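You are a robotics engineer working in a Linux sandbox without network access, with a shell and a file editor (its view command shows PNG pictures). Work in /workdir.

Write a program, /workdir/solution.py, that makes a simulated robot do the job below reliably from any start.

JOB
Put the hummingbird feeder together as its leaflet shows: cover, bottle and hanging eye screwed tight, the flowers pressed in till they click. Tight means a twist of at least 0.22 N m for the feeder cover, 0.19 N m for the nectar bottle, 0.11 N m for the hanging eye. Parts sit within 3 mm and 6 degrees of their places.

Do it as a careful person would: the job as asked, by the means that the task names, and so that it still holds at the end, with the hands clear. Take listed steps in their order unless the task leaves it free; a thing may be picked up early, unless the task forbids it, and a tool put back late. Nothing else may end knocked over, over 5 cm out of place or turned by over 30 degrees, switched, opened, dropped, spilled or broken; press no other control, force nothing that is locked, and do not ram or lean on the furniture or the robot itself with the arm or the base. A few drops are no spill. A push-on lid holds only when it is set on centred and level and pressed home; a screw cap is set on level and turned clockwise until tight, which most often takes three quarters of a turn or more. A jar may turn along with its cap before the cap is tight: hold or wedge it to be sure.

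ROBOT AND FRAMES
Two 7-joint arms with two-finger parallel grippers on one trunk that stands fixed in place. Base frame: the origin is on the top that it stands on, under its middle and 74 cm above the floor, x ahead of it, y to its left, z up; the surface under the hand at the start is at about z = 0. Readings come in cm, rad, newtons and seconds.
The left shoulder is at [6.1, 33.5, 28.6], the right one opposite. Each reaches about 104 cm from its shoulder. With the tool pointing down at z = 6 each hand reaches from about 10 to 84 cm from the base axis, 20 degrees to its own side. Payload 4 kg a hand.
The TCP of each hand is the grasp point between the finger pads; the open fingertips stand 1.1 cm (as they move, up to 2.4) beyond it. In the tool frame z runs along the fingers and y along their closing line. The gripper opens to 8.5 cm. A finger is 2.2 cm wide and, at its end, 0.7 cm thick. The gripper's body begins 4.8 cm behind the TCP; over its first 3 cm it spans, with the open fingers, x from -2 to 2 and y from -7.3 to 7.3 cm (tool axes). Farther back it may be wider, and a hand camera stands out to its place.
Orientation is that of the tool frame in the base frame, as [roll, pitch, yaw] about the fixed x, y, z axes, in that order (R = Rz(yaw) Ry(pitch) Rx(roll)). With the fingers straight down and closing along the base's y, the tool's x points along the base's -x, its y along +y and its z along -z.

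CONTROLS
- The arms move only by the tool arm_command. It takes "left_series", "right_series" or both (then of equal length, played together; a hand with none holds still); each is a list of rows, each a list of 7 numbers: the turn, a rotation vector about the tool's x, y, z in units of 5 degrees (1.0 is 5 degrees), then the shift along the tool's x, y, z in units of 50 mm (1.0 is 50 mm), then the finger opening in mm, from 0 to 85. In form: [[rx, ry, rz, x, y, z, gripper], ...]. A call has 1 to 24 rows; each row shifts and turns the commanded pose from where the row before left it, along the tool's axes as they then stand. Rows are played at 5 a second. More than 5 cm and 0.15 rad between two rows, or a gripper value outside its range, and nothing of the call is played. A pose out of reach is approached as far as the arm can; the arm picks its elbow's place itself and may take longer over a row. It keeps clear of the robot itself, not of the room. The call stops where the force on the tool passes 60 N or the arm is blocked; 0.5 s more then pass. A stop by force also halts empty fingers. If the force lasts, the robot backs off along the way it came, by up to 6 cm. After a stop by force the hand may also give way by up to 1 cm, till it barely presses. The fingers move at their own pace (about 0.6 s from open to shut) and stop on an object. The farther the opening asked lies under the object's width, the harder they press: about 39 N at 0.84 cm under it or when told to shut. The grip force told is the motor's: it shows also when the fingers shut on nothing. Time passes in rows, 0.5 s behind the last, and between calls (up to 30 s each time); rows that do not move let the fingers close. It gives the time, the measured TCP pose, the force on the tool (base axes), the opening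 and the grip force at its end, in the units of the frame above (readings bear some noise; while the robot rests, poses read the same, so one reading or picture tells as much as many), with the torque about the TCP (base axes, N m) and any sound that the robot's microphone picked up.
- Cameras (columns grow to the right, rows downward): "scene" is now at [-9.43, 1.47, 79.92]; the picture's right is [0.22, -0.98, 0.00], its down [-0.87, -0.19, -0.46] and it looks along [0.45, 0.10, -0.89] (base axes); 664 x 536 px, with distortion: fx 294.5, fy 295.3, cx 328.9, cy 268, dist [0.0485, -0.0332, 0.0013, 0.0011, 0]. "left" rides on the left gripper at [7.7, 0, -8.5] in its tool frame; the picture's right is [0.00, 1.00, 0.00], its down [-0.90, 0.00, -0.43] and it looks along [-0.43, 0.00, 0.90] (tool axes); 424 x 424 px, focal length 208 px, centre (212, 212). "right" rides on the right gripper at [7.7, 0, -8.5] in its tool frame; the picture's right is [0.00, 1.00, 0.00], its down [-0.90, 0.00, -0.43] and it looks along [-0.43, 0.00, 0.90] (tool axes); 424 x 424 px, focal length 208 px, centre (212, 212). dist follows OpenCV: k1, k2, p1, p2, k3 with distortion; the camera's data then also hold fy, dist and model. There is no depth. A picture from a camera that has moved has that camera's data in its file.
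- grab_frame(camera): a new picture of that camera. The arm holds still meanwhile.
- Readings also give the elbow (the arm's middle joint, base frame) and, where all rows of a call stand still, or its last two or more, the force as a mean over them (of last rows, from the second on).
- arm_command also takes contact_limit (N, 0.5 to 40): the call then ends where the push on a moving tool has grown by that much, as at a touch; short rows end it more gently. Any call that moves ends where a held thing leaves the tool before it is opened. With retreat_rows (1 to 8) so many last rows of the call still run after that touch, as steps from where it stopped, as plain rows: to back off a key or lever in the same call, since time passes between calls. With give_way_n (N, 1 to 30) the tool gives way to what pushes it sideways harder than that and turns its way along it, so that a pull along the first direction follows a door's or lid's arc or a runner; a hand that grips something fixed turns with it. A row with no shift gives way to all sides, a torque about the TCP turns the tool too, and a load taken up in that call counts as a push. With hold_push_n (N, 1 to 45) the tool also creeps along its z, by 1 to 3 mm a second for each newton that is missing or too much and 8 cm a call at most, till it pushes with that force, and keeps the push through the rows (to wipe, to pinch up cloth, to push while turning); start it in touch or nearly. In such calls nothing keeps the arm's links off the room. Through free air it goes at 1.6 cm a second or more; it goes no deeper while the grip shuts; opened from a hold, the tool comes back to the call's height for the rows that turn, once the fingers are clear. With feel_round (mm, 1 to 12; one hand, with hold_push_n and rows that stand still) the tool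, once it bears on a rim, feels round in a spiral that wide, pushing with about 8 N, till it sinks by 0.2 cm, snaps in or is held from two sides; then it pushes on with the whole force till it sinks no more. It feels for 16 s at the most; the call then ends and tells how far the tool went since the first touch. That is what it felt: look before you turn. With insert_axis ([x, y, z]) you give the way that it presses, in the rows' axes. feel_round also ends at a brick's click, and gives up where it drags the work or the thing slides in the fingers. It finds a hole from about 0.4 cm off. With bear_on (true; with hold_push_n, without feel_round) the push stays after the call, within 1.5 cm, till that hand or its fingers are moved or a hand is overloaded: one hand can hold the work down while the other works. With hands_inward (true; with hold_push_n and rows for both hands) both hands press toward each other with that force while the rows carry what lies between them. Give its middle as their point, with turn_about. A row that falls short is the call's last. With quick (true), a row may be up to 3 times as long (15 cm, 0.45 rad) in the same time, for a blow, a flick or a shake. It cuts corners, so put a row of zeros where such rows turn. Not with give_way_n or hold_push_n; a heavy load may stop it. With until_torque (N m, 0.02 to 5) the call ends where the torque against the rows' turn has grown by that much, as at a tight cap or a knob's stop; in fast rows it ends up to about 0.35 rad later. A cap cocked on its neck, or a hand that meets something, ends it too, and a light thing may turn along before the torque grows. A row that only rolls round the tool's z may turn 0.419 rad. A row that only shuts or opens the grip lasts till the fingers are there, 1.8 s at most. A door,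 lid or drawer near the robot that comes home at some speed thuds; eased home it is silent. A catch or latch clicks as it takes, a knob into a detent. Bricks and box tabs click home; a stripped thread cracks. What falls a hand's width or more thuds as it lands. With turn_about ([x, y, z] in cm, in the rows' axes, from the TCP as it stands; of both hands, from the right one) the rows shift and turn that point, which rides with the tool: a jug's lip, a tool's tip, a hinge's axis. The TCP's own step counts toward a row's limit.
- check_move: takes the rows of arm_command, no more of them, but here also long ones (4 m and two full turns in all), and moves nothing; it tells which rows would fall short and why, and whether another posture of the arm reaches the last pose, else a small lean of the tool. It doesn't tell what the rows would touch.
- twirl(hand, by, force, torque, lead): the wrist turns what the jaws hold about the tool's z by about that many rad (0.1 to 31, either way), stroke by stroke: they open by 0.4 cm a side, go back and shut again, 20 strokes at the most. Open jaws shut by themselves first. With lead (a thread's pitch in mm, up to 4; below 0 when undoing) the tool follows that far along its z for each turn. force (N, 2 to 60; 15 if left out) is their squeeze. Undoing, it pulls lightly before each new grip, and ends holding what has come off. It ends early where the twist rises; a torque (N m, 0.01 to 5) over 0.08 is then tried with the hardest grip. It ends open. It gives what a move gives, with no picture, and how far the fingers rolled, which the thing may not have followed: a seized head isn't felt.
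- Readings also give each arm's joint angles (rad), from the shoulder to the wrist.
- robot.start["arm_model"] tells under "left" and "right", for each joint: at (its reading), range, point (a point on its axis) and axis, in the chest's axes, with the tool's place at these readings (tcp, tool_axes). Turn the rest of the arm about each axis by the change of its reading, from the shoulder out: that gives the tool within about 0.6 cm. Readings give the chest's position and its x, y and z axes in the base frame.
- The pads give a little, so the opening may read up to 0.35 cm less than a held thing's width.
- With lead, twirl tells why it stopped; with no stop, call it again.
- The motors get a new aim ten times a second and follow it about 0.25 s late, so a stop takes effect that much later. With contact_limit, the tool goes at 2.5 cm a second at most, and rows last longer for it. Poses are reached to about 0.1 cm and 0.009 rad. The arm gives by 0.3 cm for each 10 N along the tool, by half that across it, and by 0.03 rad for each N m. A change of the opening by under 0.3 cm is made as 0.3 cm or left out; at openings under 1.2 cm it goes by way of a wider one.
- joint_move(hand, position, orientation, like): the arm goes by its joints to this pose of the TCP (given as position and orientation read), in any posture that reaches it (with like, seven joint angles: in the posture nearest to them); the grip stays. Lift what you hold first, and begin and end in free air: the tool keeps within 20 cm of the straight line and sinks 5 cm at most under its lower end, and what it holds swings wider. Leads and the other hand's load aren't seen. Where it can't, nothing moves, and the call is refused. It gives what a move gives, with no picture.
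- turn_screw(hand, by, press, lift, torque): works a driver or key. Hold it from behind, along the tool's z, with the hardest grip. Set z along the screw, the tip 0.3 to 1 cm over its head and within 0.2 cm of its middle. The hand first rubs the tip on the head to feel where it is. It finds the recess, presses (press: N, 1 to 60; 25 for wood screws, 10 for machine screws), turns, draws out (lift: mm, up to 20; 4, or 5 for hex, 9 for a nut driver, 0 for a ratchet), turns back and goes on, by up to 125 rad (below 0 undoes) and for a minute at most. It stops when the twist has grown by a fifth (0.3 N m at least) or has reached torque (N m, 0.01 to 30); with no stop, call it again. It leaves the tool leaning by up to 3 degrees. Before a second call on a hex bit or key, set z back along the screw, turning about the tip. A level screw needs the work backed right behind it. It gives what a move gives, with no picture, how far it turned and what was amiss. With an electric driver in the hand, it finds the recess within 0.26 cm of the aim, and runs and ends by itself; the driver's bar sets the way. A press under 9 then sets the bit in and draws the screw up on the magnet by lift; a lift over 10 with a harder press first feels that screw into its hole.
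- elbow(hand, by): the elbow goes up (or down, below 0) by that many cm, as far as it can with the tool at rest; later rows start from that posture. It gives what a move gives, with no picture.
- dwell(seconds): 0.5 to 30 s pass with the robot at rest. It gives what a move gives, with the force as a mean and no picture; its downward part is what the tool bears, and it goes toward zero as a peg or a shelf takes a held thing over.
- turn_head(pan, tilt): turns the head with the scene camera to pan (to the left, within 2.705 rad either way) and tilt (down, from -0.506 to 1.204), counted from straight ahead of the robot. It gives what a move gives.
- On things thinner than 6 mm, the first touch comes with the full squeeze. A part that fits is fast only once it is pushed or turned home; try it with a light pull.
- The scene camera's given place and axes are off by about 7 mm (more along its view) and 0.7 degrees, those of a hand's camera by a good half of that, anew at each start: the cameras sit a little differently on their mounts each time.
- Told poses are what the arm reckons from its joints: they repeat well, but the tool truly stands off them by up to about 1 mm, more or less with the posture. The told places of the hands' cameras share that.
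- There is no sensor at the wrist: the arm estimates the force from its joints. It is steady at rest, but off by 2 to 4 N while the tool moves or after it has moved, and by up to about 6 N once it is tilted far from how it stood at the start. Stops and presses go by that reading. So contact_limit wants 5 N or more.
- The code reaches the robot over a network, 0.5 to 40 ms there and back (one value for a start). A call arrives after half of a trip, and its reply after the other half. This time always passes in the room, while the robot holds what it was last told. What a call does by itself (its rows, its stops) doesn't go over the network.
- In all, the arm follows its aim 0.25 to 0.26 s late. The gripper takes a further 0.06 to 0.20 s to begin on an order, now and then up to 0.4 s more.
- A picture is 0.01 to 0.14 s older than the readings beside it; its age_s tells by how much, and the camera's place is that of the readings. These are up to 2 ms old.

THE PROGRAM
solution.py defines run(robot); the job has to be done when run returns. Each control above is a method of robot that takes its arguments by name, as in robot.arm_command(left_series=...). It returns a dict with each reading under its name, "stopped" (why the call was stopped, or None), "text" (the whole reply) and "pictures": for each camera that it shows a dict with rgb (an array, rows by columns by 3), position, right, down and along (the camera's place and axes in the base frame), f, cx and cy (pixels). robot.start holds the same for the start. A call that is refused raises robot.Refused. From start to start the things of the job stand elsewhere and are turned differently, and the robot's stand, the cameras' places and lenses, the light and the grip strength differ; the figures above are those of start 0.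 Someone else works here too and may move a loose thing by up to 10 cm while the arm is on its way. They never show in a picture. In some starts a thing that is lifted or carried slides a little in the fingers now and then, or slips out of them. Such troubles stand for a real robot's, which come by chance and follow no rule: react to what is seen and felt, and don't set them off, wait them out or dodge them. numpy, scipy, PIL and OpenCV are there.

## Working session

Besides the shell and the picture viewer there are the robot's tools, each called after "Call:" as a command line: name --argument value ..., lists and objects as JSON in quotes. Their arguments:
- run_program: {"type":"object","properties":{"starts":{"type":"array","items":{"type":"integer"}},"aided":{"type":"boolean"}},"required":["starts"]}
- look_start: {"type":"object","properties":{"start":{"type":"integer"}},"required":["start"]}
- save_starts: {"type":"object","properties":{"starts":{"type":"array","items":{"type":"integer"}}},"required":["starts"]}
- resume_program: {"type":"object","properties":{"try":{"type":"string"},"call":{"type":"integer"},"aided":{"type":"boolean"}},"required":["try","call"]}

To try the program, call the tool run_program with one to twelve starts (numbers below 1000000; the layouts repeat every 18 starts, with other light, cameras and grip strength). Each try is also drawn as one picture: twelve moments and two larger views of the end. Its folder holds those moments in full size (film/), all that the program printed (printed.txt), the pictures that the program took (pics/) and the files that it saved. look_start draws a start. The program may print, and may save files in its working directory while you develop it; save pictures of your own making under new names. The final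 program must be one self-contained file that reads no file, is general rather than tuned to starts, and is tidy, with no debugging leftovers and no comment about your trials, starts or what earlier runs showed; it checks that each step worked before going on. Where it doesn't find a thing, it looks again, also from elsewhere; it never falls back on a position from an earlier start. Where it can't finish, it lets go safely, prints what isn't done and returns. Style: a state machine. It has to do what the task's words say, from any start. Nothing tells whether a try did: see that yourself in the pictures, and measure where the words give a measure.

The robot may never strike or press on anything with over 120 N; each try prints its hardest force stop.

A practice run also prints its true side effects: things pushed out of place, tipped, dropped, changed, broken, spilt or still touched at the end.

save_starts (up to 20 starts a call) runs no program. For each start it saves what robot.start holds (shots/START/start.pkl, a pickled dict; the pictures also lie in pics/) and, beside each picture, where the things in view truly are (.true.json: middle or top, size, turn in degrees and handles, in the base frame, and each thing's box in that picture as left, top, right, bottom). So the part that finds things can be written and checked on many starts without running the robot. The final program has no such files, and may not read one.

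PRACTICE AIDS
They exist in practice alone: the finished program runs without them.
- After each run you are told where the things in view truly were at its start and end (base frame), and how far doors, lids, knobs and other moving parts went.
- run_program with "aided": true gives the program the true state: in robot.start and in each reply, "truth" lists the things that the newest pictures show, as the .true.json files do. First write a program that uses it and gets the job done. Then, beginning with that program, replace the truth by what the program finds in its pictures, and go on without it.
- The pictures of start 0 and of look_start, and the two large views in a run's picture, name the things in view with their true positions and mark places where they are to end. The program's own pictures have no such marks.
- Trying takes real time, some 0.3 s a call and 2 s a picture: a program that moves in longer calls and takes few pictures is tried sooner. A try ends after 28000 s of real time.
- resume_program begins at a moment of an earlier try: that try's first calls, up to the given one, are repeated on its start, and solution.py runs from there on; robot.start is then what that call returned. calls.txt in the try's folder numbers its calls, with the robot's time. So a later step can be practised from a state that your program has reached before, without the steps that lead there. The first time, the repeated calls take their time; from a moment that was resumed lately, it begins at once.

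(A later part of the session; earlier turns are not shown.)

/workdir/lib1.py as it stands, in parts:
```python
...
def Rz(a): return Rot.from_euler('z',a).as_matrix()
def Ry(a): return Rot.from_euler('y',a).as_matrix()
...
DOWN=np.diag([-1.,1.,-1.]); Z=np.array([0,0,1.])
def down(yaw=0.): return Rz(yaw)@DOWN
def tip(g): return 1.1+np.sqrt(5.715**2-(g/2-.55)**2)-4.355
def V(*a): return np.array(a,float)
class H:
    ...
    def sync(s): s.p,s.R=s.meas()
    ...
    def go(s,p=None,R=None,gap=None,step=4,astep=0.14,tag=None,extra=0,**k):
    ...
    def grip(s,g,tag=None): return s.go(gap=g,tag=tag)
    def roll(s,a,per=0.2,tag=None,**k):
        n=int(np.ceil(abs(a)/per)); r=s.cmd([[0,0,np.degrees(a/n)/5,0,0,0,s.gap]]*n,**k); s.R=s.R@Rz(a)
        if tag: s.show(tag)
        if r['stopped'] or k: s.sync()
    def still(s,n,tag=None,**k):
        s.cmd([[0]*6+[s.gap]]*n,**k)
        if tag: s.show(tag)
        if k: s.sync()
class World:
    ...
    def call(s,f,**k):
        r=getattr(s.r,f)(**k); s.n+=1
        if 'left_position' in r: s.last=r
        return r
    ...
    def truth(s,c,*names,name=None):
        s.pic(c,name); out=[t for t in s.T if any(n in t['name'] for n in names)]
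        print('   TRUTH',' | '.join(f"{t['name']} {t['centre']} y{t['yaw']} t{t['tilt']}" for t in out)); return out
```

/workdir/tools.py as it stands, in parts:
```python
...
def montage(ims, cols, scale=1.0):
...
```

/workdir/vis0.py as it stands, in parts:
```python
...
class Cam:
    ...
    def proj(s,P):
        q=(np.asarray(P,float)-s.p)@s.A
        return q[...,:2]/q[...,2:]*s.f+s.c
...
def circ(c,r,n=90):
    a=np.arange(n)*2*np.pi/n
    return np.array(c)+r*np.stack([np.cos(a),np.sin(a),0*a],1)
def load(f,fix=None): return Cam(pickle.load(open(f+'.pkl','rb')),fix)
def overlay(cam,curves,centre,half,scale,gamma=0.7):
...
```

```bash
cd /workdir; head -16 runs/009*/printed.txt | cut -c1-200
```

```text
[2] back t 38.2 [31.3   8.59  7.3 ] d [-0.16  0.04 -0.39] dR [-0.23  0.26  0.13] F [0.2, 0.2, 0.5] T [-0.03, 0.04, -0.02] gap 6.01 0.0 q7 0.194 
[3] grip t 39.8 [31.36  8.52  7.39] d [-0.1  -0.03 -0.3 ] dR [-0.06  0.18  0.07] F [0.0, 1.7, 2.6] T [-0.15, 0.05, 0.06] gap 4.16 40.2 q7 0.185 
[4] push t 41.2 [31.36  8.51  7.39] d [-0.1  -0.04 -0.3 ] dR [-0.06  0.18  0.07] F [-2.1, 3.6, 15.6] T [-0.06, 0.09, 0.04] gap 4.16 40.1 q7 0.185 
[5] turn t 42.1 [31.37  8.53  7.37] d [ 0.01  0.02 -0.02] dR [0.07 0.03 0.11] F [-2.2, 4.3, 14.8] T [-0.19, 0.13, 0.02] gap 4.16 39.5 q7 0.328 
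   TRUTH feeder cover [31.4, 8.5, 5.4] y-119.0 t0 | nectar basin [31.4, 8.5, 2.6] y-90.0 t0
[7] turn t 43.0 [31.39  8.54  7.35] d [ 0.02  0.01 -0.02] dR [ 0.03 -0.02 -0.11] F [-2.5, 2.8, 15.2] T [0.0, 0.14, 0.05] gap 4.16 39.6 q7 0.473 
   TRUTH feeder cover [31.4, 8.5, 5.4] y-131.0 t0 | nectar basin [31.4, 8.5, 2.6] y-90.0 t0
[9] turn t 44.0 [31.41  8.55  7.34] d [ 0.02  0.01 -0.01] dR [ 0.04 -0.04  0.06] F [-1.3, 1.9, 14.2] T [0.06, 0.16, 0.09] gap 4.16 40.2 q7 0.614 
   TRUTH feeder cover [31.5, 8.5, 5.4] y-142.0 t0 | nectar basin [31.5, 8.5, 2.6] y-90.0 t0
[11] turn t 45.0 [31.42  8.56  7.31] d [ 0.01  0.01 -0.03] dR [ 0.02 -0.04  0.17] F [-0.4, 2.0, 11.4] T [0.16, 0.07, 0.0] gap 4.16 39.2 q7 0.756 
   TRUTH feeder cover [31.5, 8.5, 5.4] y-153.0 t0 | nectar basin [31.5, 8.5, 2.6] y-90.0 t0
[13] turn t 45.9 [31.44  8.56  7.3 ] d [ 0.02  0.   -0.01] dR [-0.03 -0.11  0.06] F [0.7, 2.4, 15.0] T [0.11, 0.36, 0.0] gap 4.16 39.6 q7 0.895 
   TRUTH feeder cover [31.5, 8.5, 5.3] y-165.0 t0 | nectar basin [31.5, 8.5, 2.6] y-90.0 t0
[15] turn t 46.9 [31.46  8.56  7.28] d [ 0.02  0.   -0.02] dR [-0.    0.02 -0.29] F [0.2, 3.6, 14.7] T [-0.07, 0.2, 0.16] gap 4.16 40.1 q7 1.038 
   TRUTH feeder cover [31.5, 8.5, 5.3] y-177.0 t0 | nectar basin [31.5, 8.5, 2.6] y-90.0 t0
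[17] turn t 47.9 [31.47  8.56  7.27] d [ 0.01  0.   -0.01] dR [ 0.04 -0.11  0.29] F [-0.4, 3.0, 16.0] T [0.09, 0.12, 0.07] gap 4.16 39.3 q7 1.175 
```

```bash
cd /workdir; cat lib1.py > solution.py; cat >> solution.py <<'E'
def run(robot):
    W=World(robot); L,R=W.L,W.Rt
    L.p[2]-=0.45
    L.go(L.p+0.6*Z,gap=60); L.sync(); L.go(V(31.38,8.42,7.1),down(np.arctan2(L.R[1,0],L.R[0,0])+np.pi)); L.roll(-4.2,0.4,tag='back'); L.grip(0,'grip')
    L.still(4,'push',hold_push_n=15)
    for i in range(16):
        L.roll(0.15,per=0.05,hold_push_n=15,tag='turn'); W.truth('left','cover','basin')
E
```

```text
(no output)
```

Call:
resume_program --try "009_start4" --call 77 --aided true

```text
start 4: the program ran to its end; ended at 88 s after 37 calls; force stops 0; side effects: hb cover is still touched; picture: runs/010_start4/film.png
truly, at the start (base frame, cm): perch ring middle [42.5, 29.5, 1.4], turned -90.0 degrees; ant moat middle [38.9, -17.2, 2.0], turned -90.0 degrees; feeder cover middle [20.6, -21.5, 2.6], turned -33.0 degrees; feeding flower middle [19.8, 23.3, 2.1], turned 99.0 degrees; feeding flower middle [25.6, -0.3, 2.1], turned 0.0 degrees; feeding flower middle [27.3, 36.7, 2.1], turned 55.0 degrees; feeding flower middle [25.6, 21.8, 2.1], turned -58.0 degrees; feeding flower middle [19.5, 38.3, 2.1], turned -89.0 degrees; nectar bottle middle [47.4, -24.0, 9.3], turned -90.0 degrees; hanging eye middle [47.6, -16.2, 1.6], turned -124.0 degrees; folded teal t-shirt middle [44.0, -41.3, 3.1], turned -89.0 degrees; nectar basin middle [31.4, 8.5, 2.6], turned -90.0 degrees; folded blue t-shirt middle [43.8, -41.0, 1.0], turned -91.0 degrees; teal board middle [35.9, 6.0, 1.3], turned -90.0 degrees; hummingbird feeder leaflet middle [63.3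, 6.0, 13.3], turned -90.0 degrees; wooden tray middle [24.0, -38.0, 1.6], turned -90.0 degrees
truly, at the end (base frame, cm): perch ring middle [31.3, 8.2, 2.0], turned -101.0 degrees; ant moat middle [38.9, -17.2, 2.0], turned -90.0 degrees; feeder cover middle [31.4, 8.3, 5.0], turned -61.0 degrees; feeding flower middle [19.8, 23.3, 2.1], turned 99.0 degrees; feeding flower middle [25.6, -0.3, 2.1], turned 0.0 degrees; feeding flower middle [27.3, 36.7, 2.1], turned 55.0 degrees; feeding flower middle [25.6, 21.8, 2.1], turned -58.0 degrees; feeding flower middle [19.5, 38.3, 2.1], turned -89.0 degrees; nectar bottle middle [47.4, -24.0, 9.3], turned -90.0 degrees; hanging eye middle [47.7, -16.3, 1.6], turned -124.0 degrees; nectar basin middle [31.4, 8.3, 2.6], turned -100.0 degrees; teal board middle [35.9, 6.0, 1.3], turned -90.0 degrees; folded teal t-shirt middle [44.0, -41.3, 3.1], turned -89.0 degrees; folded blue t-shirt middle [43.8, -41.0, 1.0], turned -91.0 degrees; hummingbird feeder leaflet middle [63.3, 6.0, 13.3], turned -90.0 degrees; wooden tray middle [24.0, -38.0, 1.6], turned -90.0 degrees
0.13, 0.28, 0.12] gap 4.16 39.3 q7 0.665 
   TRUTH feeder cover [31.5, 8.4, 5.0] y-28.0 t0 | nectar basin [31.5, 8.4, 2.6] y-90.0 t0
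[18] turn t 77.3 [31.43  8.42  7.01] d [-0.04 -0.01 -0.05] dR [-0.32  0.03  0.4 ] F [-0.1, 4.0, 14.7] T [0.01, 0.19, 0.2] gap 4.16 39.3 q7 0.773 
   TRUTH feeder cover [31.5, 8.4, 5.0] y-34.0 t0 | nectar basin [31.5, 8.4, 2.6] y-90.0 t0
[20] turn t 78.5 [31.48  8.34  6.97] d [ 0.05 -0.08 -0.04] dR [0.28 0.08 0.17] F [-0.6, 2.3, 13.7] T [0.02, 0.03, 0.31] gap 4.07 37.5 q7 0.869 
   TRUTH feeder cover [31.5, 8.4, 5.0] y-39.0 t0 | nectar basin [31.5, 8.4, 2.6] y-90.0 t0
[22] turn t 79.7 [31.47  8.33  6.96] d [-0.01 -0.01 -0.01] dR [-0.11 -0.06  0.  ] F [0.1, 2.1, 13.8] T [0.1, 0.26, 0.31] gap 4.07 37.4 q7 0.974 
   TRUTH feeder cover [31.5, 8.4, 5.0] y-48.0 t0 | nectar basin [31.5, 8.4, 2.6] y-90.0 t0
[24] turn t 80.8 [31.47  8.38  6.96] d [0.   0.05 0.  ] dR [0.12 0.06 1.09] F [-0.2, 2.2, 14.7] T [0.26, 0.28, 1.0] gap 4.07 37.3 q7 1.065 
   TRUTH feeder cover [31.5, 8.4, 5.0] y-52.0 t0 | nectar basin [31.5, 8.4, 2.6] y-91.0 t0
[26] turn t 82.0 [31.38  8.26  6.96] d [-0.09 -0.12  0.  ] dR [-0.11  0.02 -0.23] F [-2.7, 1.2, 13.5] T [0.18, 0.11, 0.8] gap 4.07 37.9 q7 1.168 
   TRUTH feeder cover [31.4, 8.3, 5.0] y-59.0 t0 | nectar basin [31.4, 8.3, 2.6] y-98.0 t0
[28] turn t 83.1 [31.35  8.21  6.95] d [-0.03 -0.05 -0.01] dR [-0.01 -0.03 -0.29] F [-2.0, 0.0, 13.3] T [0.11, 0.27, 0.66] gap 4.2 39.5 q7 1.274 
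   TRUTH feeder cover [31.4, 8.3, 5.0] y-59.0 t0 | nectar basin [31.4, 8.3, 2.6] y-98.0 t0
[30] turn t 84.3 [31.32  8.2   6.95] d [-0.03 -0.01  0.  ] dR [ 0.05 -0.02 -0.52] F [-2.9, 0.0, 16.0] T [0.06, 0.28, 0.43] gap 4.16 38.8 q7 1.382 
   TRUTH feeder cover [31.4, 8.3, 5.0] y-59.0 t0 | nectar basin [31.4, 8.3, 2.6] y-99.0 t0
[32] turn t 85.4 [31.31  8.2   6.96] d [-0.01  0.    0.01] dR [-0.    0.09  0.34] F [-3.4, -0.9, 14.1] T [0.05, 0.39, 0.66] gap 4.07 37.9 q7 1.482 
   TRUTH feeder cover [31.4, 8.3, 5.0] y-59.0 t0 | nectar basin [31.4, 8.3, 2.6] y-99.0 t0
[34] turn t 86.6 [31.39  8.29  6.95] d [ 0.08  0.09 -0.01] dR [-0.02 -0.02  0.69] F [-3.2, 0.9, 16.1] T [0.03, 0.24, 0.86] gap 4.12 39.5 q7 1.578 
   TRUTH feeder cover [31.4, 8.3, 5.0] y-61.0 t0 | nectar basin [31.4, 8.3, 2.6] y-100.0 t0
[36] turn t 87.8 [31.34  8.27  6.94] d [-0.05 -0.02 -0.01] dR [ 0.11 -0.06 -0.46] F [-2.4, 1.1, 15.5] T [0.07, 0.26, 0.58] gap 4.2 39.3 q7 1.684 
   TRUTH feeder cover [31.4, 8.3, 5.0] y-61.0 t0 | nectar basin [31.4, 8.3, 2.6] y-100.0 t0
```

```bash
cd /workdir; head -16 runs/010*/printed.txt | cut -c1-200
```

```text
[3] back t 66.2 [31.39  8.36  7.11] d [ 0.01 -0.06  0.01] dR [-0.2   0.05  0.41] F [-0.2, 1.0, -0.2] T [-0.14, 0.03, 0.05] gap 6.05 0.1 q7 0.028 
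[4] grip t 67.9 [31.4   8.44  7.13] d [0.02 0.02 0.03] dR [ 0.02 -0.01  0.18] F [-0.5, 2.4, 0.0] T [0.05, -0.06, -0.04] gap 4.16 39.5 q7 0.026 
[5] push t 69.2 [31.4   8.43  7.13] d [0.02 0.01 0.03] dR [ 0.02 -0.01  0.18] F [-2.9, 2.8, 15.1] T [0.19, -0.01, -0.03] gap 4.16 39.6 q7 0.026 
[6] turn t 70.4 [31.4   8.43  7.12] d [ 0.    0.   -0.01] dR [ 0.01 -0.01  0.29] F [-2.0, 3.6, 13.5] T [0.01, -0.03, 0.06] gap 4.16 40.1 q7 0.133 
   TRUTH feeder cover [31.4, 8.4, 5.1] y15.0 t0 | nectar basin [31.4, 8.4, 2.6] y-90.0 t0
[8] turn t 71.5 [31.41  8.43  7.1 ] d [ 0.01  0.   -0.02] dR [-0.01  0.   -0.11] F [-3.1, 3.2, 15.5] T [0.12, 0.04, 0.01] gap 4.16 39.7 q7 0.243 
   TRUTH feeder cover [31.4, 8.4, 5.1] y6.0 t0 | nectar basin [31.4, 8.4, 2.6] y-90.0 t0
[10] turn t 72.7 [31.41  8.43  7.09] d [ 0.    0.   -0.01] dR [ 0.01 -0.01  0.11] F [-1.4, 3.9, 14.3] T [0.02, -0.04, -0.01] gap 4.16 39.6 q7 0.349 
   TRUTH feeder cover [31.4, 8.4, 5.1] y-2.0 t0 | nectar basin [31.4, 8.4, 2.6] y-90.0 t0
[12] turn t 73.9 [31.42  8.43  7.08] d [ 0.01  0.   -0.01] dR [-0.13 -0.04 -0.11] F [0.0, 3.8, 14.6] T [0.11, 0.2, -0.02] gap 4.16 39.8 q7 0.457 
   TRUTH feeder cover [31.5, 8.4, 5.1] y-11.0 t0 | nectar basin [31.5, 8.4, 2.6] y-90.0 t0
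[14] turn t 75.0 [31.46  8.43  7.08] d [0.04 0.   0.  ] dR [-0.01  0.02 -0.11] F [-0.8, 4.2, 13.8] T [0.07, 0.04, -0.04] gap 4.16 39.7 q7 0.565 
   TRUTH feeder cover [31.5, 8.4, 5.1] y-19.0 t0 | nectar basin [31.5, 8.4, 2.6] y-90.0 t0
[16] turn t 76.2 [31.47  8.43  7.06] d [ 0.01  0.   -0.02] dR [ 0.15 -0.05  0.23] F [-0.2, 4.4, 13.9] T [-0.13, 0.28, 0.12] gap 4.16 39.3 q7 0.665 
   TRUTH feeder cover [31.5, 8.4, 5.0] y-28.0 t0 | nectar basin [31.5, 8.4, 2.6] y-90.0 t0
[18] turn t 77.3 [31.43  8.42  7.01] d [-0.04 -0.01 -0.05] dR [-0.32  0.03  0.4 ] F [-0.1, 4.0, 14.7] T [0.01, 0.19, 0.2] gap 4.16 39.3 q7 0.773 
```

```bash
cd /workdir
sed -n '98,104p' runs/010*/calls.txt
cat lib1.py kin0.py > solution.py; cat >> solution.py <<'E'
def run(robot):
    W=World(robot); L,R=W.L,W.Rt
    L.go(L.p+0.6*Z,gap=60); L.go(L.p+8*Z); L.sync()
    W.call('joint_move',hand='left',position=[30.,8.,18.],orientation=[np.pi,0,np.pi+0.6],like=[0.8,0.4,0,2.0,0,0.8,2.4]); L.sync()
    L.go([30,8,14],down(0.6),gap=45); cov=W.truth('left','cover',name='cov')[0]
    f=V(25.55,-0.3,0)
    L.go(f+10*Z,down(0.3)); W.truth('left','flower',name='f0')
    L.go(f+(2.15+tip(2.3))*Z,tag='down'); W.truth('left','flower',name='f1'); L.grip(0,'grip'); W.truth('left','flower',name='f2')
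    L.go(L.p+8*Z); L.go([34,4,22]); W.truth('left','flower',name='f3')
    W.call('joint_move',hand='right',position=[34.,-12.,32.],orientation=Rot.from_matrix(Rz(np.pi/2)@Ry(-1.15)@DOWN).as_euler('xyz').tolist(),like=[0.09,0.21,0,2.19,-1.34,1.21,-0.81]); R.sync()
    R.go([34,-5,24.5],Rz(np.pi/2)@Ry(-0.95)@DOWN,tag='r')
    L.go(R=down(np.pi/2),tag='l'); W.truth('right','flower',name='f4')
E
```

```text
98 78.5 s grab_frame
99 79.7 s arm_command
100 79.7 s grab_frame
101 80.8 s arm_command
102 80.8 s grab_frame
103 82.0 s arm_command
104 82.0 s grab_frame
```

Call:
resume_program --try "010_start4" --call 102 --aided true

```text
start 4: the program ran to its end; ended at 110 s after 18 calls; force stops 0; side effects: hb flower is still touched; picture: runs/011_start4/film.png
truly, at the start (base frame, cm): perch ring middle [42.5, 29.5, 1.4], turned -90.0 degrees; ant moat middle [38.9, -17.2, 2.0], turned -90.0 degrees; feeder cover middle [20.6, -21.5, 2.6], turned -33.0 degrees; feeding flower middle [19.8, 23.3, 2.1], turned 99.0 degrees; feeding flower middle [25.6, -0.3, 2.1], turned 0.0 degrees; feeding flower middle [27.3, 36.7, 2.1], turned 55.0 degrees; feeding flower middle [25.6, 21.8, 2.1], turned -58.0 degrees; feeding flower middle [19.5, 38.3, 2.1], turned -89.0 degrees; nectar bottle middle [47.4, -24.0, 9.3], turned -90.0 degrees; hanging eye middle [47.6, -16.2, 1.6], turned -124.0 degrees; folded teal t-shirt middle [44.0, -41.3, 3.1], turned -89.0 degrees; nectar basin middle [31.4, 8.5, 2.6], turned -90.0 degrees; folded blue t-shirt middle [43.8, -41.0, 1.0], turned -91.0 degrees; teal board middle [35.9, 6.0, 1.3], turned -90.0 degrees; hummingbird feeder leaflet middle [63.3, 6.0, 13.3], turned -90.0 degrees; wooden tray middle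 [24.0, -38.0, 1.6], turned -90.0 degrees
truly, at the end (base frame, cm): perch ring middle [31.3, 8.3, 2.0], turned -92.0 degrees; ant moat middle [38.9, -17.2, 2.0], turned -90.0 degrees; feeder cover middle [31.4, 8.4, 5.0], turned -52.0 degrees; feeding flower middle [19.8, 23.3, 2.1], turned 99.0 degrees; feeding flower middle [34.2, 4.0, 19.4], turned 73.0 degrees; feeding flower middle [27.3, 36.7, 2.1], turned 55.0 degrees; feeding flower middle [25.6, 21.8, 2.1], turned -58.0 degrees; feeding flower middle [19.5, 38.3, 2.1], turned -89.0 degrees; nectar bottle middle [47.4, -24.0, 9.3], turned -90.0 degrees; hanging eye middle [47.7, -16.3, 1.6], turned -124.0 degrees; nectar basin middle [31.4, 8.4, 2.6], turned -91.0 degrees; teal board middle [35.9, 6.0, 1.3], turned -90.0 degrees; hummingbird feeder leaflet middle [63.3, 6.0, 13.3], turned -90.0 degrees; wooden tray middle [24.0, -38.0, 1.6], turned -90.0 degrees; folded teal t-shirt middle [44.0, -41.3, 3.1], turned -89.0 degrees; folded blue t-shirt middle [43.8, -41.0, 1.0], turned -91.0 degrees
   TRUTH feeder cover [31.5, 8.4, 5.0] y-52.0 t0
   TRUTH feeding flower [19.8, 23.3, 2.1] y99.0 t0 | feeding flower [25.6, -0.3, 2.1] y0.0 t0 | feeding flower [27.3, 36.7, 2.1] y55.0 t0 | feeding flower [25.6, 21.8, 2.1] y-58.0 t0 | feeding flower [19.5, 38.3, 2.1] y-89.0 t0
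[8] down t 89.4 [25.53 -0.34  4.62] d [-0.02 -0.04  0.04] dR [0.09 0.39 0.09] F [-0.5, 0.4, 1.5] T [-0.19, 0.01, 0.1] gap 4.47 0.5 q7 1.864 
   TRUTH feeding flower [19.8, 23.3, 2.1] y99.0 t0 | feeding flower [25.6, -0.3, 2.1] y0.0 t0 | feeding flower [27.3, 36.7, 2.1] y55.0 t0 | feeding flower [25.6, 21.8, 2.1] y-58.0 t0 | feeding flower [19.5, 38.3, 2.1] y-89.0 t0
[10] grip t 90.6 [25.54 -0.19  4.81] d [-0.01  0.11  0.23] dR [ 0.23 -0.05  0.32] F [0.1, 2.4, 5.7] T [0.07, 0.16, -0.07] gap 2.52 40.2 q7 1.854 
   TRUTH feeding flower [19.8, 23.3, 2.1] y99.0 t0 | feeding flower [25.6, -0.3, 2.1] y0.0 t9 | feeding flower [27.3, 36.7, 2.1] y55.0 t0 | feeding flower [25.6, 21.8, 2.1] y-58.0 t0 | feeding flower [19.5, 38.3, 2.1] y-89.0 t0
   TRUTH feeding flower [19.8, 23.3, 2.1] y99.0 t0 | feeding flower [34.0, 3.8, 19.3] y0.0 t9 | feeding flower [27.3, 36.7, 2.1] y55.0 t0 | feeding flower [25.6, 21.8, 2.1] y-58.0 t0 | feeding flower [19.5, 38.3, 2.1] y-89.0 t0
[16] r t 106.3 [33.96 -5.05 24.51] d [-0.04 -0.05  0.01] dR [0.23 0.22 0.12] F [-2.0, 2.4, 1.6] T [-0.45, -0.36, -0.03] gap 8.53 0.1 q7 -0.677 
[17] l t 109.5 [34.07  3.94 22.08] d [ 0.07 -0.06  0.08] dR [0.11 0.09 0.33] F [-0.1, 1.9, -1.0] T [-0.35, -0.06, -0.04] gap 2.52 40.2 q7 0.883 
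   TRUTH feeding flower [19.8, 23.3, 2.1] y99.0 t0 | feeding flower [34.2, 4.0, 19.4] y73.0 t9 | feeding flower [27.3, 36.7, 2.1] y55.0 t0 | feeding flower [25.6, 21.8, 2.1] y-58.0 t0 | feeding flower [19.5, 38.3, 2.1] y-89.0 t0
```

```bash
cd /workdir; cat > t2.py <<'E'
from vis0 import *; from tools import montage
L=np.array([0.025,-0.385,-0.865,0.007,0.009,-0.004]);Rr=np.array([0.015,0.233,-0.45,0.002,-0.007,0.007])
def rect(c,o,ex,ey,hw,hh,s,grid=1):
    U,V=np.meshgrid(np.arange(-hw*s,hw*s)/s,np.arange(-hh*s,hh*s)/s)
    uv=c.proj(np.array(o)+U[...,None]*ex+V[...,None]*ey).astype(np.float32); im=cv2.remap(c.rgb[:,:,::-1],uv[...,0],uv[...,1],cv2.INTER_CUBIC)
    im=(255*(im/255.)**0.7).astype(np.uint8)
    for a in np.arange(-np.floor(hw),hw,grid):
        for b in np.arange(-np.floor(hh),hh,grid): cv2.circle(im,(int((a+hw)*s),int((b+hh)*s)),2,(0,0,255) if a==b==0 else (255,0,255),-1)
    return im
if __name__=='__main__':
    d='runs/011_start4/'
    ims=[cv2.resize(load(d+n).rgb[180:320,142:282][::-1,::-1,::-1],None,fx=3.4,fy=3.4,interpolation=cv2.INTER_CUBIC) for n in ('f1','f2','f3')]
    ims.append(rect(load(d+'f4',Rr),[34.15,4,19.5],np.array([1,0,0]),np.array([0,0,-1]),3,3,80,0.5))
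    cv2.imwrite('tmp/a.png',montage(ims,4))
E
python3 t2.py
```

```text
(no output)
```

View /workdir/tmp/a.png

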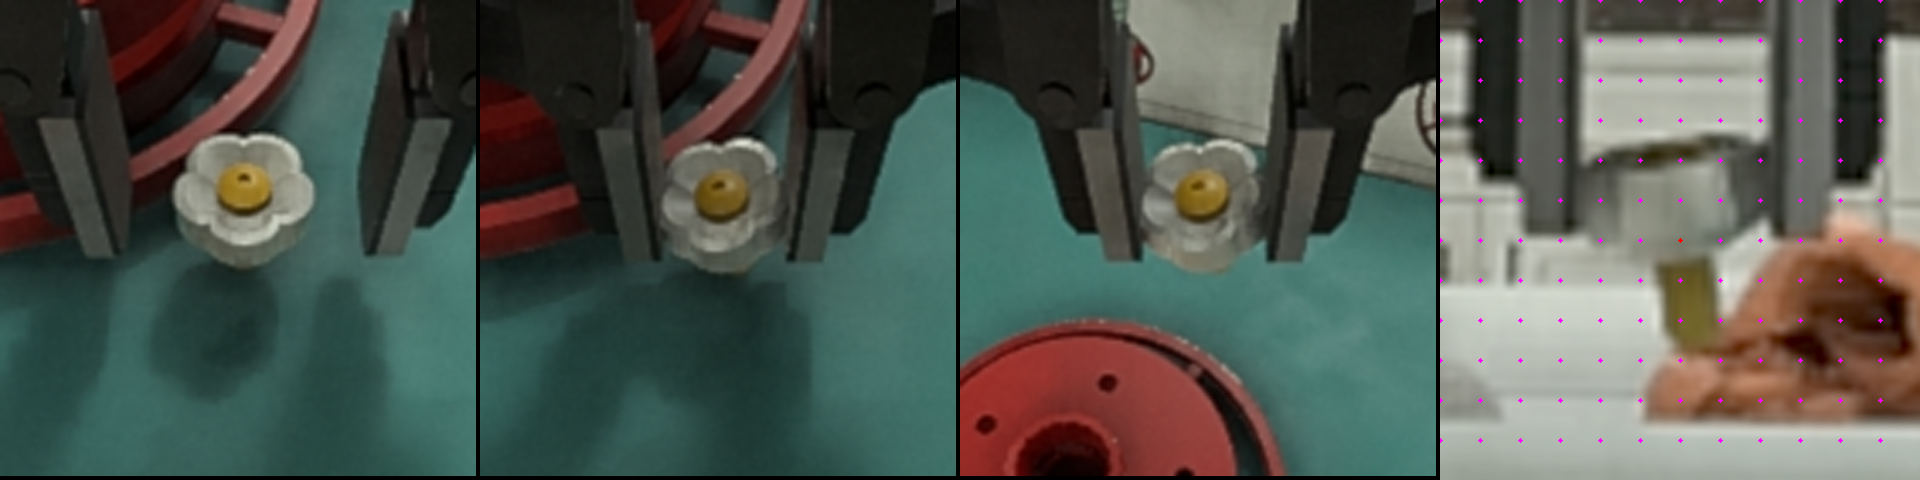

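```bash
cd /workdir
cat lib1.py kin0.py > solution.py; cat >> solution.py <<'E'
def run(robot):
    W=World(robot); L,R=W.L,W.Rt
    c=V(31.4,8.42,0); a=np.radians(2); hole=c+4.3*V(np.cos(a),np.sin(a),0)
    L.go([34,4,14],down(0)); L.go(hole+(4.7+3.85+.5)*Z,tag='over'); W.truth('left','flower','cover',name='i0')
    L.go(L.p-1.7*Z,step=.2,contact_limit=6,tag='touch'); W.truth('left','flower','cover',name='i1')
    L.still(10,'feel',hold_push_n=20,feel_round=4); W.truth('left','flower','cover',name='i2'); 
    L.still(10,'push',hold_push_n=35); W.truth('left','flower','cover',name='i3')
    L.grip(36,'open'); L.go(L.p+6*Z); W.truth('left','flower','cover',name='i4')
E
```

```text
(no output)
```

Call:
resume_program --try "011_start4" --call 116 --aided true

```text
start 4: the program ran to its end; ended at 108 s after 12 calls; force stops 0; side effects: none; picture: runs/012_start4/film.png
truly, at the start (base frame, cm): perch ring middle [42.5, 29.5, 1.4], turned -90.0 degrees; ant moat middle [38.9, -17.2, 2.0], turned -90.0 degrees; feeder cover middle [20.6, -21.5, 2.6], turned -33.0 degrees; feeding flower middle [19.8, 23.3, 2.1], turned 99.0 degrees; feeding flower middle [25.6, -0.3, 2.1], turned 0.0 degrees; feeding flower middle [27.3, 36.7, 2.1], turned 55.0 degrees; feeding flower middle [25.6, 21.8, 2.1], turned -58.0 degrees; feeding flower middle [19.5, 38.3, 2.1], turned -89.0 degrees; nectar bottle middle [47.4, -24.0, 9.3], turned -90.0 degrees; hanging eye middle [47.6, -16.2, 1.6], turned -124.0 degrees; folded teal t-shirt middle [44.0, -41.3, 3.1], turned -89.0 degrees; nectar basin middle [31.4, 8.5, 2.6], turned -90.0 degrees; folded blue t-shirt middle [43.8, -41.0, 1.0], turned -91.0 degrees; teal board middle [35.9, 6.0, 1.3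], turned -90.0 degrees; hummingbird feeder leaflet middle [63.3, 6.0, 13.3], turned -90.0 degrees; wooden tray middle [24.0, -38.0, 1.6], turned -90.0 degrees
truly, at the end (base frame, cm): perch ring middle [31.3, 8.3, 2.0], turned -92.0 degrees; ant moat middle [38.9, -17.2, 2.0], turned -90.0 degrees; feeder cover middle [31.5, 8.4, 5.0], turned -51.0 degrees; feeding flower middle [19.8, 23.3, 2.1], turned 99.0 degrees; feeding flower middle [35.8, 8.6, 4.7], turned -17.0 degrees; feeding flower middle [27.3, 36.7, 2.1], turned 55.0 degrees; feeding flower middle [25.6, 21.8, 2.1], turned -58.0 degrees; feeding flower middle [19.5, 38.3, 2.1], turned -89.0 degrees; nectar bottle middle [47.4, -24.0, 9.3], turned -90.0 degrees; hanging eye middle [47.7, -16.3, 1.6], turned -124.0 degrees; nectar basin middle [31.5, 8.4, 2.6], turned -91.0 degrees; teal board middle [35.9, 6.0, 1.3], turned -90.0 degrees; hummingbird feeder leaflet middle [63.3, 6.0, 13.3], turned -90.0 degrees; folded teal t-shirt middle [44.0, -41.3, 3.1], turned -89.0 degrees; folded blue t-shirt middle [43.8, -41.0, 1.0], turned -91.0 degrees; wooden tray middle [24.0, -38.0, 1.6], turned -90.0 degrees
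[2] over t 96.5 [35.74  8.65  9.17] d [0.04 0.08 0.12] dR [-0.09  0.29 -0.09] F [-0.1, 1.1, -0.1] T [-0.13, -0.05, -0.03] gap 2.52 39.5 q7 2.47 
   TRUTH feeder cover [31.4, 8.4, 5.0] y-52.0 t0 | feeding flower [19.8, 23.3, 2.1] y99.0 t0 | feeding flower [35.8, 8.5, 6.5] y-17.0 t9 | feeding flower [27.3, 36.7, 2.1] y55.0 t0 | feeding flower [25.6, 21.8, 2.1] y-58.0 t0 | feeding flower [19.5, 38.3, 2.1] y-89.0 t0
[4] touch t 98.3 [35.77  8.66  8.49] d [0.07 0.09 1.14] dR [-0.03  0.23 -0.21] F [0.4, 0.9, 0.9] T [-0.16, 0.16, 0.02] gap 2.52 40.3 q7 2.466 stopped in row 6 (left hand): the force on the tool changed by as much as was asked; the c
   TRUTH feeder cover [31.4, 8.4, 5.0] y-52.0 t0 | feeding flower [19.8, 23.3, 2.1] y99.0 t0 | feeding flower [35.8, 8.5, 5.8] y-17.0 t9 | feeding flower [27.3, 36.7, 2.1] y55.0 t0 | feeding flower [25.6, 21.8, 2.1] y-58.0 t0 | feeding flower [19.5, 38.3, 2.1] y-89.0 t0
[6] feel t 102.1 [35.72  8.59  7.24] d [-0.05 -0.07 -1.25] dR [ 0.64 -0.17 -0.  ] F [0.2, 0.6, 2.5] T [-0.03, 0.05, 0.04] gap 2.44 40.0 q7 2.44 stopped in row 10 (left hand): it sank and bears again, or is held from two sides; the com the left tool went since the first touch: [-0.05, -0.09, -1.25] heard: snap
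   TRUTH feeder cover [31.5, 8.4, 5.0] y-51.0 t0 | feeding flower [19.8, 23.3, 2.1] y99.0 t0 | feeding flower [35.8, 8.6, 4.7] y-17.0 t0 | feeding flower [27.3, 36.7, 2.1] y55.0 t0 | feeding flower [25.6, 21.8, 2.1] y-58.0 t0 | feeding flower [19.5, 38.3, 2.1] y-89.0 t0
[8] push t 104.7 [35.75  8.56  7.1 ] d [ 0.03 -0.03 -0.14] dR [-0.52 -0.17 -0.23] F [-6.2, 6.8, 35.9] T [-0.02, 0.24, 0.0] gap 2.44 39.6 q7 2.443 
   TRUTH feeder cover [31.5, 8.4, 5.0] y-51.0 t0 | feeding flower [19.8, 23.3, 2.1] y99.0 t0 | feeding flower [35.8, 8.6, 4.7] y-17.0 t0 | feeding flower [27.3, 36.7, 2.1] y55.0 t0 | feeding flower [25.6, 21.8, 2.1] y-58.0 t0 | feeding flower [19.5, 38.3, 2.1] y-89.0 t0
[10] open t 106.5 [35.72  8.59  7.11] d [-0.03  0.03  0.01] dR [-0.   -0.11 -0.  ] F [0.1, 0.2, -0.4] T [-0.01, -0.02, 0.01] gap 3.57 0.2 q7 2.44 
   TRUTH feeder cover [31.5, 8.4, 5.0] y-51.0 t0 | feeding flower [19.8, 23.3, 2.1] y99.0 t0 | feeding flower [35.8, 8.6, 4.7] y-17.0 t0 | feeding flower [27.3, 36.7, 2.1] y55.0 t0 | feeding flower [25.6, 21.8, 2.1] y-58.0 t0 | feeding flower [19.5, 38.3, 2.1] y-89.0 t0
```

```bash
cd /workdir; cat runs/012*/printed.txt | sed 's/feeding flower \[[12][0-9][^|]*| //g'
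```

```text
[2] over t 96.5 [35.74  8.65  9.17] d [0.04 0.08 0.12] dR [-0.09  0.29 -0.09] F [-0.1, 1.1, -0.1] T [-0.13, -0.05, -0.03] gap 2.52 39.5 q7 2.47 
   TRUTH feeder cover [31.4, 8.4, 5.0] y-52.0 t0 | feeding flower [35.8, 8.5, 6.5] y-17.0 t9 | feeding flower [19.5, 38.3, 2.1] y-89.0 t0
[4] touch t 98.3 [35.77  8.66  8.49] d [0.07 0.09 1.14] dR [-0.03  0.23 -0.21] F [0.4, 0.9, 0.9] T [-0.16, 0.16, 0.02] gap 2.52 40.3 q7 2.466 stopped in row 6 (left hand): the force on the tool changed by as much as was asked; the c
   TRUTH feeder cover [31.4, 8.4, 5.0] y-52.0 t0 | feeding flower [35.8, 8.5, 5.8] y-17.0 t9 | feeding flower [19.5, 38.3, 2.1] y-89.0 t0
[6] feel t 102.1 [35.72  8.59  7.24] d [-0.05 -0.07 -1.25] dR [ 0.64 -0.17 -0.  ] F [0.2, 0.6, 2.5] T [-0.03, 0.05, 0.04] gap 2.44 40.0 q7 2.44 stopped in row 10 (left hand): it sank and bears again, or is held from two sides; the com the left tool went since the first touch: [-0.05, -0.09, -1.25] heard: snap
   TRUTH feeder cover [31.5, 8.4, 5.0] y-51.0 t0 | feeding flower [35.8, 8.6, 4.7] y-17.0 t0 | feeding flower [19.5, 38.3, 2.1] y-89.0 t0
[8] push t 104.7 [35.75  8.56  7.1 ] d [ 0.03 -0.03 -0.14] dR [-0.52 -0.17 -0.23] F [-6.2, 6.8, 35.9] T [-0.02, 0.24, 0.0] gap 2.44 39.6 q7 2.443 
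   TRUTH feeder cover [31.5, 8.4, 5.0] y-51.0 t0 | feeding flower [35.8, 8.6, 4.7] y-17.0 t0 | feeding flower [19.5, 38.3, 2.1] y-89.0 t0
[10] open t 106.5 [35.72  8.59  7.11] d [-0.03  0.03  0.01] dR [-0.   -0.11 -0.  ] F [0.1, 0.2, -0.4] T [-0.01, -0.02, 0.01] gap 3.57 0.2 q7 2.44 
   TRUTH feeder cover [31.5, 8.4, 5.0] y-51.0 t0 | feeding flower [35.8, 8.6, 4.7] y-17.0 t0 | feeding flower [19.5, 38.3, 2.1] y-89.0 t0
```

```bash
cd /workdir
cat > t3.py <<'E'
from t2 import *
d='runs/004_start4/'
ex=np.array([0,-1,0]);ez=np.array([0,0,-1])
ims=[rect(load(d+'bottle1',Rr),[47.35,-24,9.9],ex,ez,4,10,45),rect(load(d+'bottletop0',Rr),[47.35,-24,9.9],ex,ez,4,10,45)]
m=np.array([38.85,-17.2,0])
a=overlay(load(d+'moat2',Rr),[circ(m+[0,0,3.1],2.7,40),circ(m+[0,0,3.1],2.4,40),circ(m+[0,0,3.1],0.75,20),circ(m+[0,0,3.1],0.38,12),circ(m+[0,0,.9],2.5,40)],m+[0,0,2],45,5)
b=overlay(load(d+'moat0',Rr),[circ(m+[0,0,3.1],2.7,40),circ(m+[0,0,3.1],2.4,40),circ(m+[0,0,3.1],0.75,20),circ(m+[0,0,3.1],0.38,12)],m+[0,0,2],45,5)
ims.append(np.vstack([a,b]))
yaw=np.radians(-34); e1=np.array([np.cos(yaw),np.sin(yaw),0]); e2=np.array([np.sin(yaw),-np.cos(yaw),0])
ims.append(np.vstack([rect(load(d+'eye0',Rr),[47.55,-16.2,1.55],e2,-e1,3,3,75,0.5),rect(load(d+'moat2',Rr),[47.55,-16.2,1.55],np.array([0,-1,0]),ez,3,3,75,0.5)]))
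cv2.imwrite('tmp/a.png',np.hstack(ims))
E
python3 t3.py; cat runs/012*/calls.txt | tail -2
```

```text
127 108.2 s arm_command
128 108.2 s grab_frame
```

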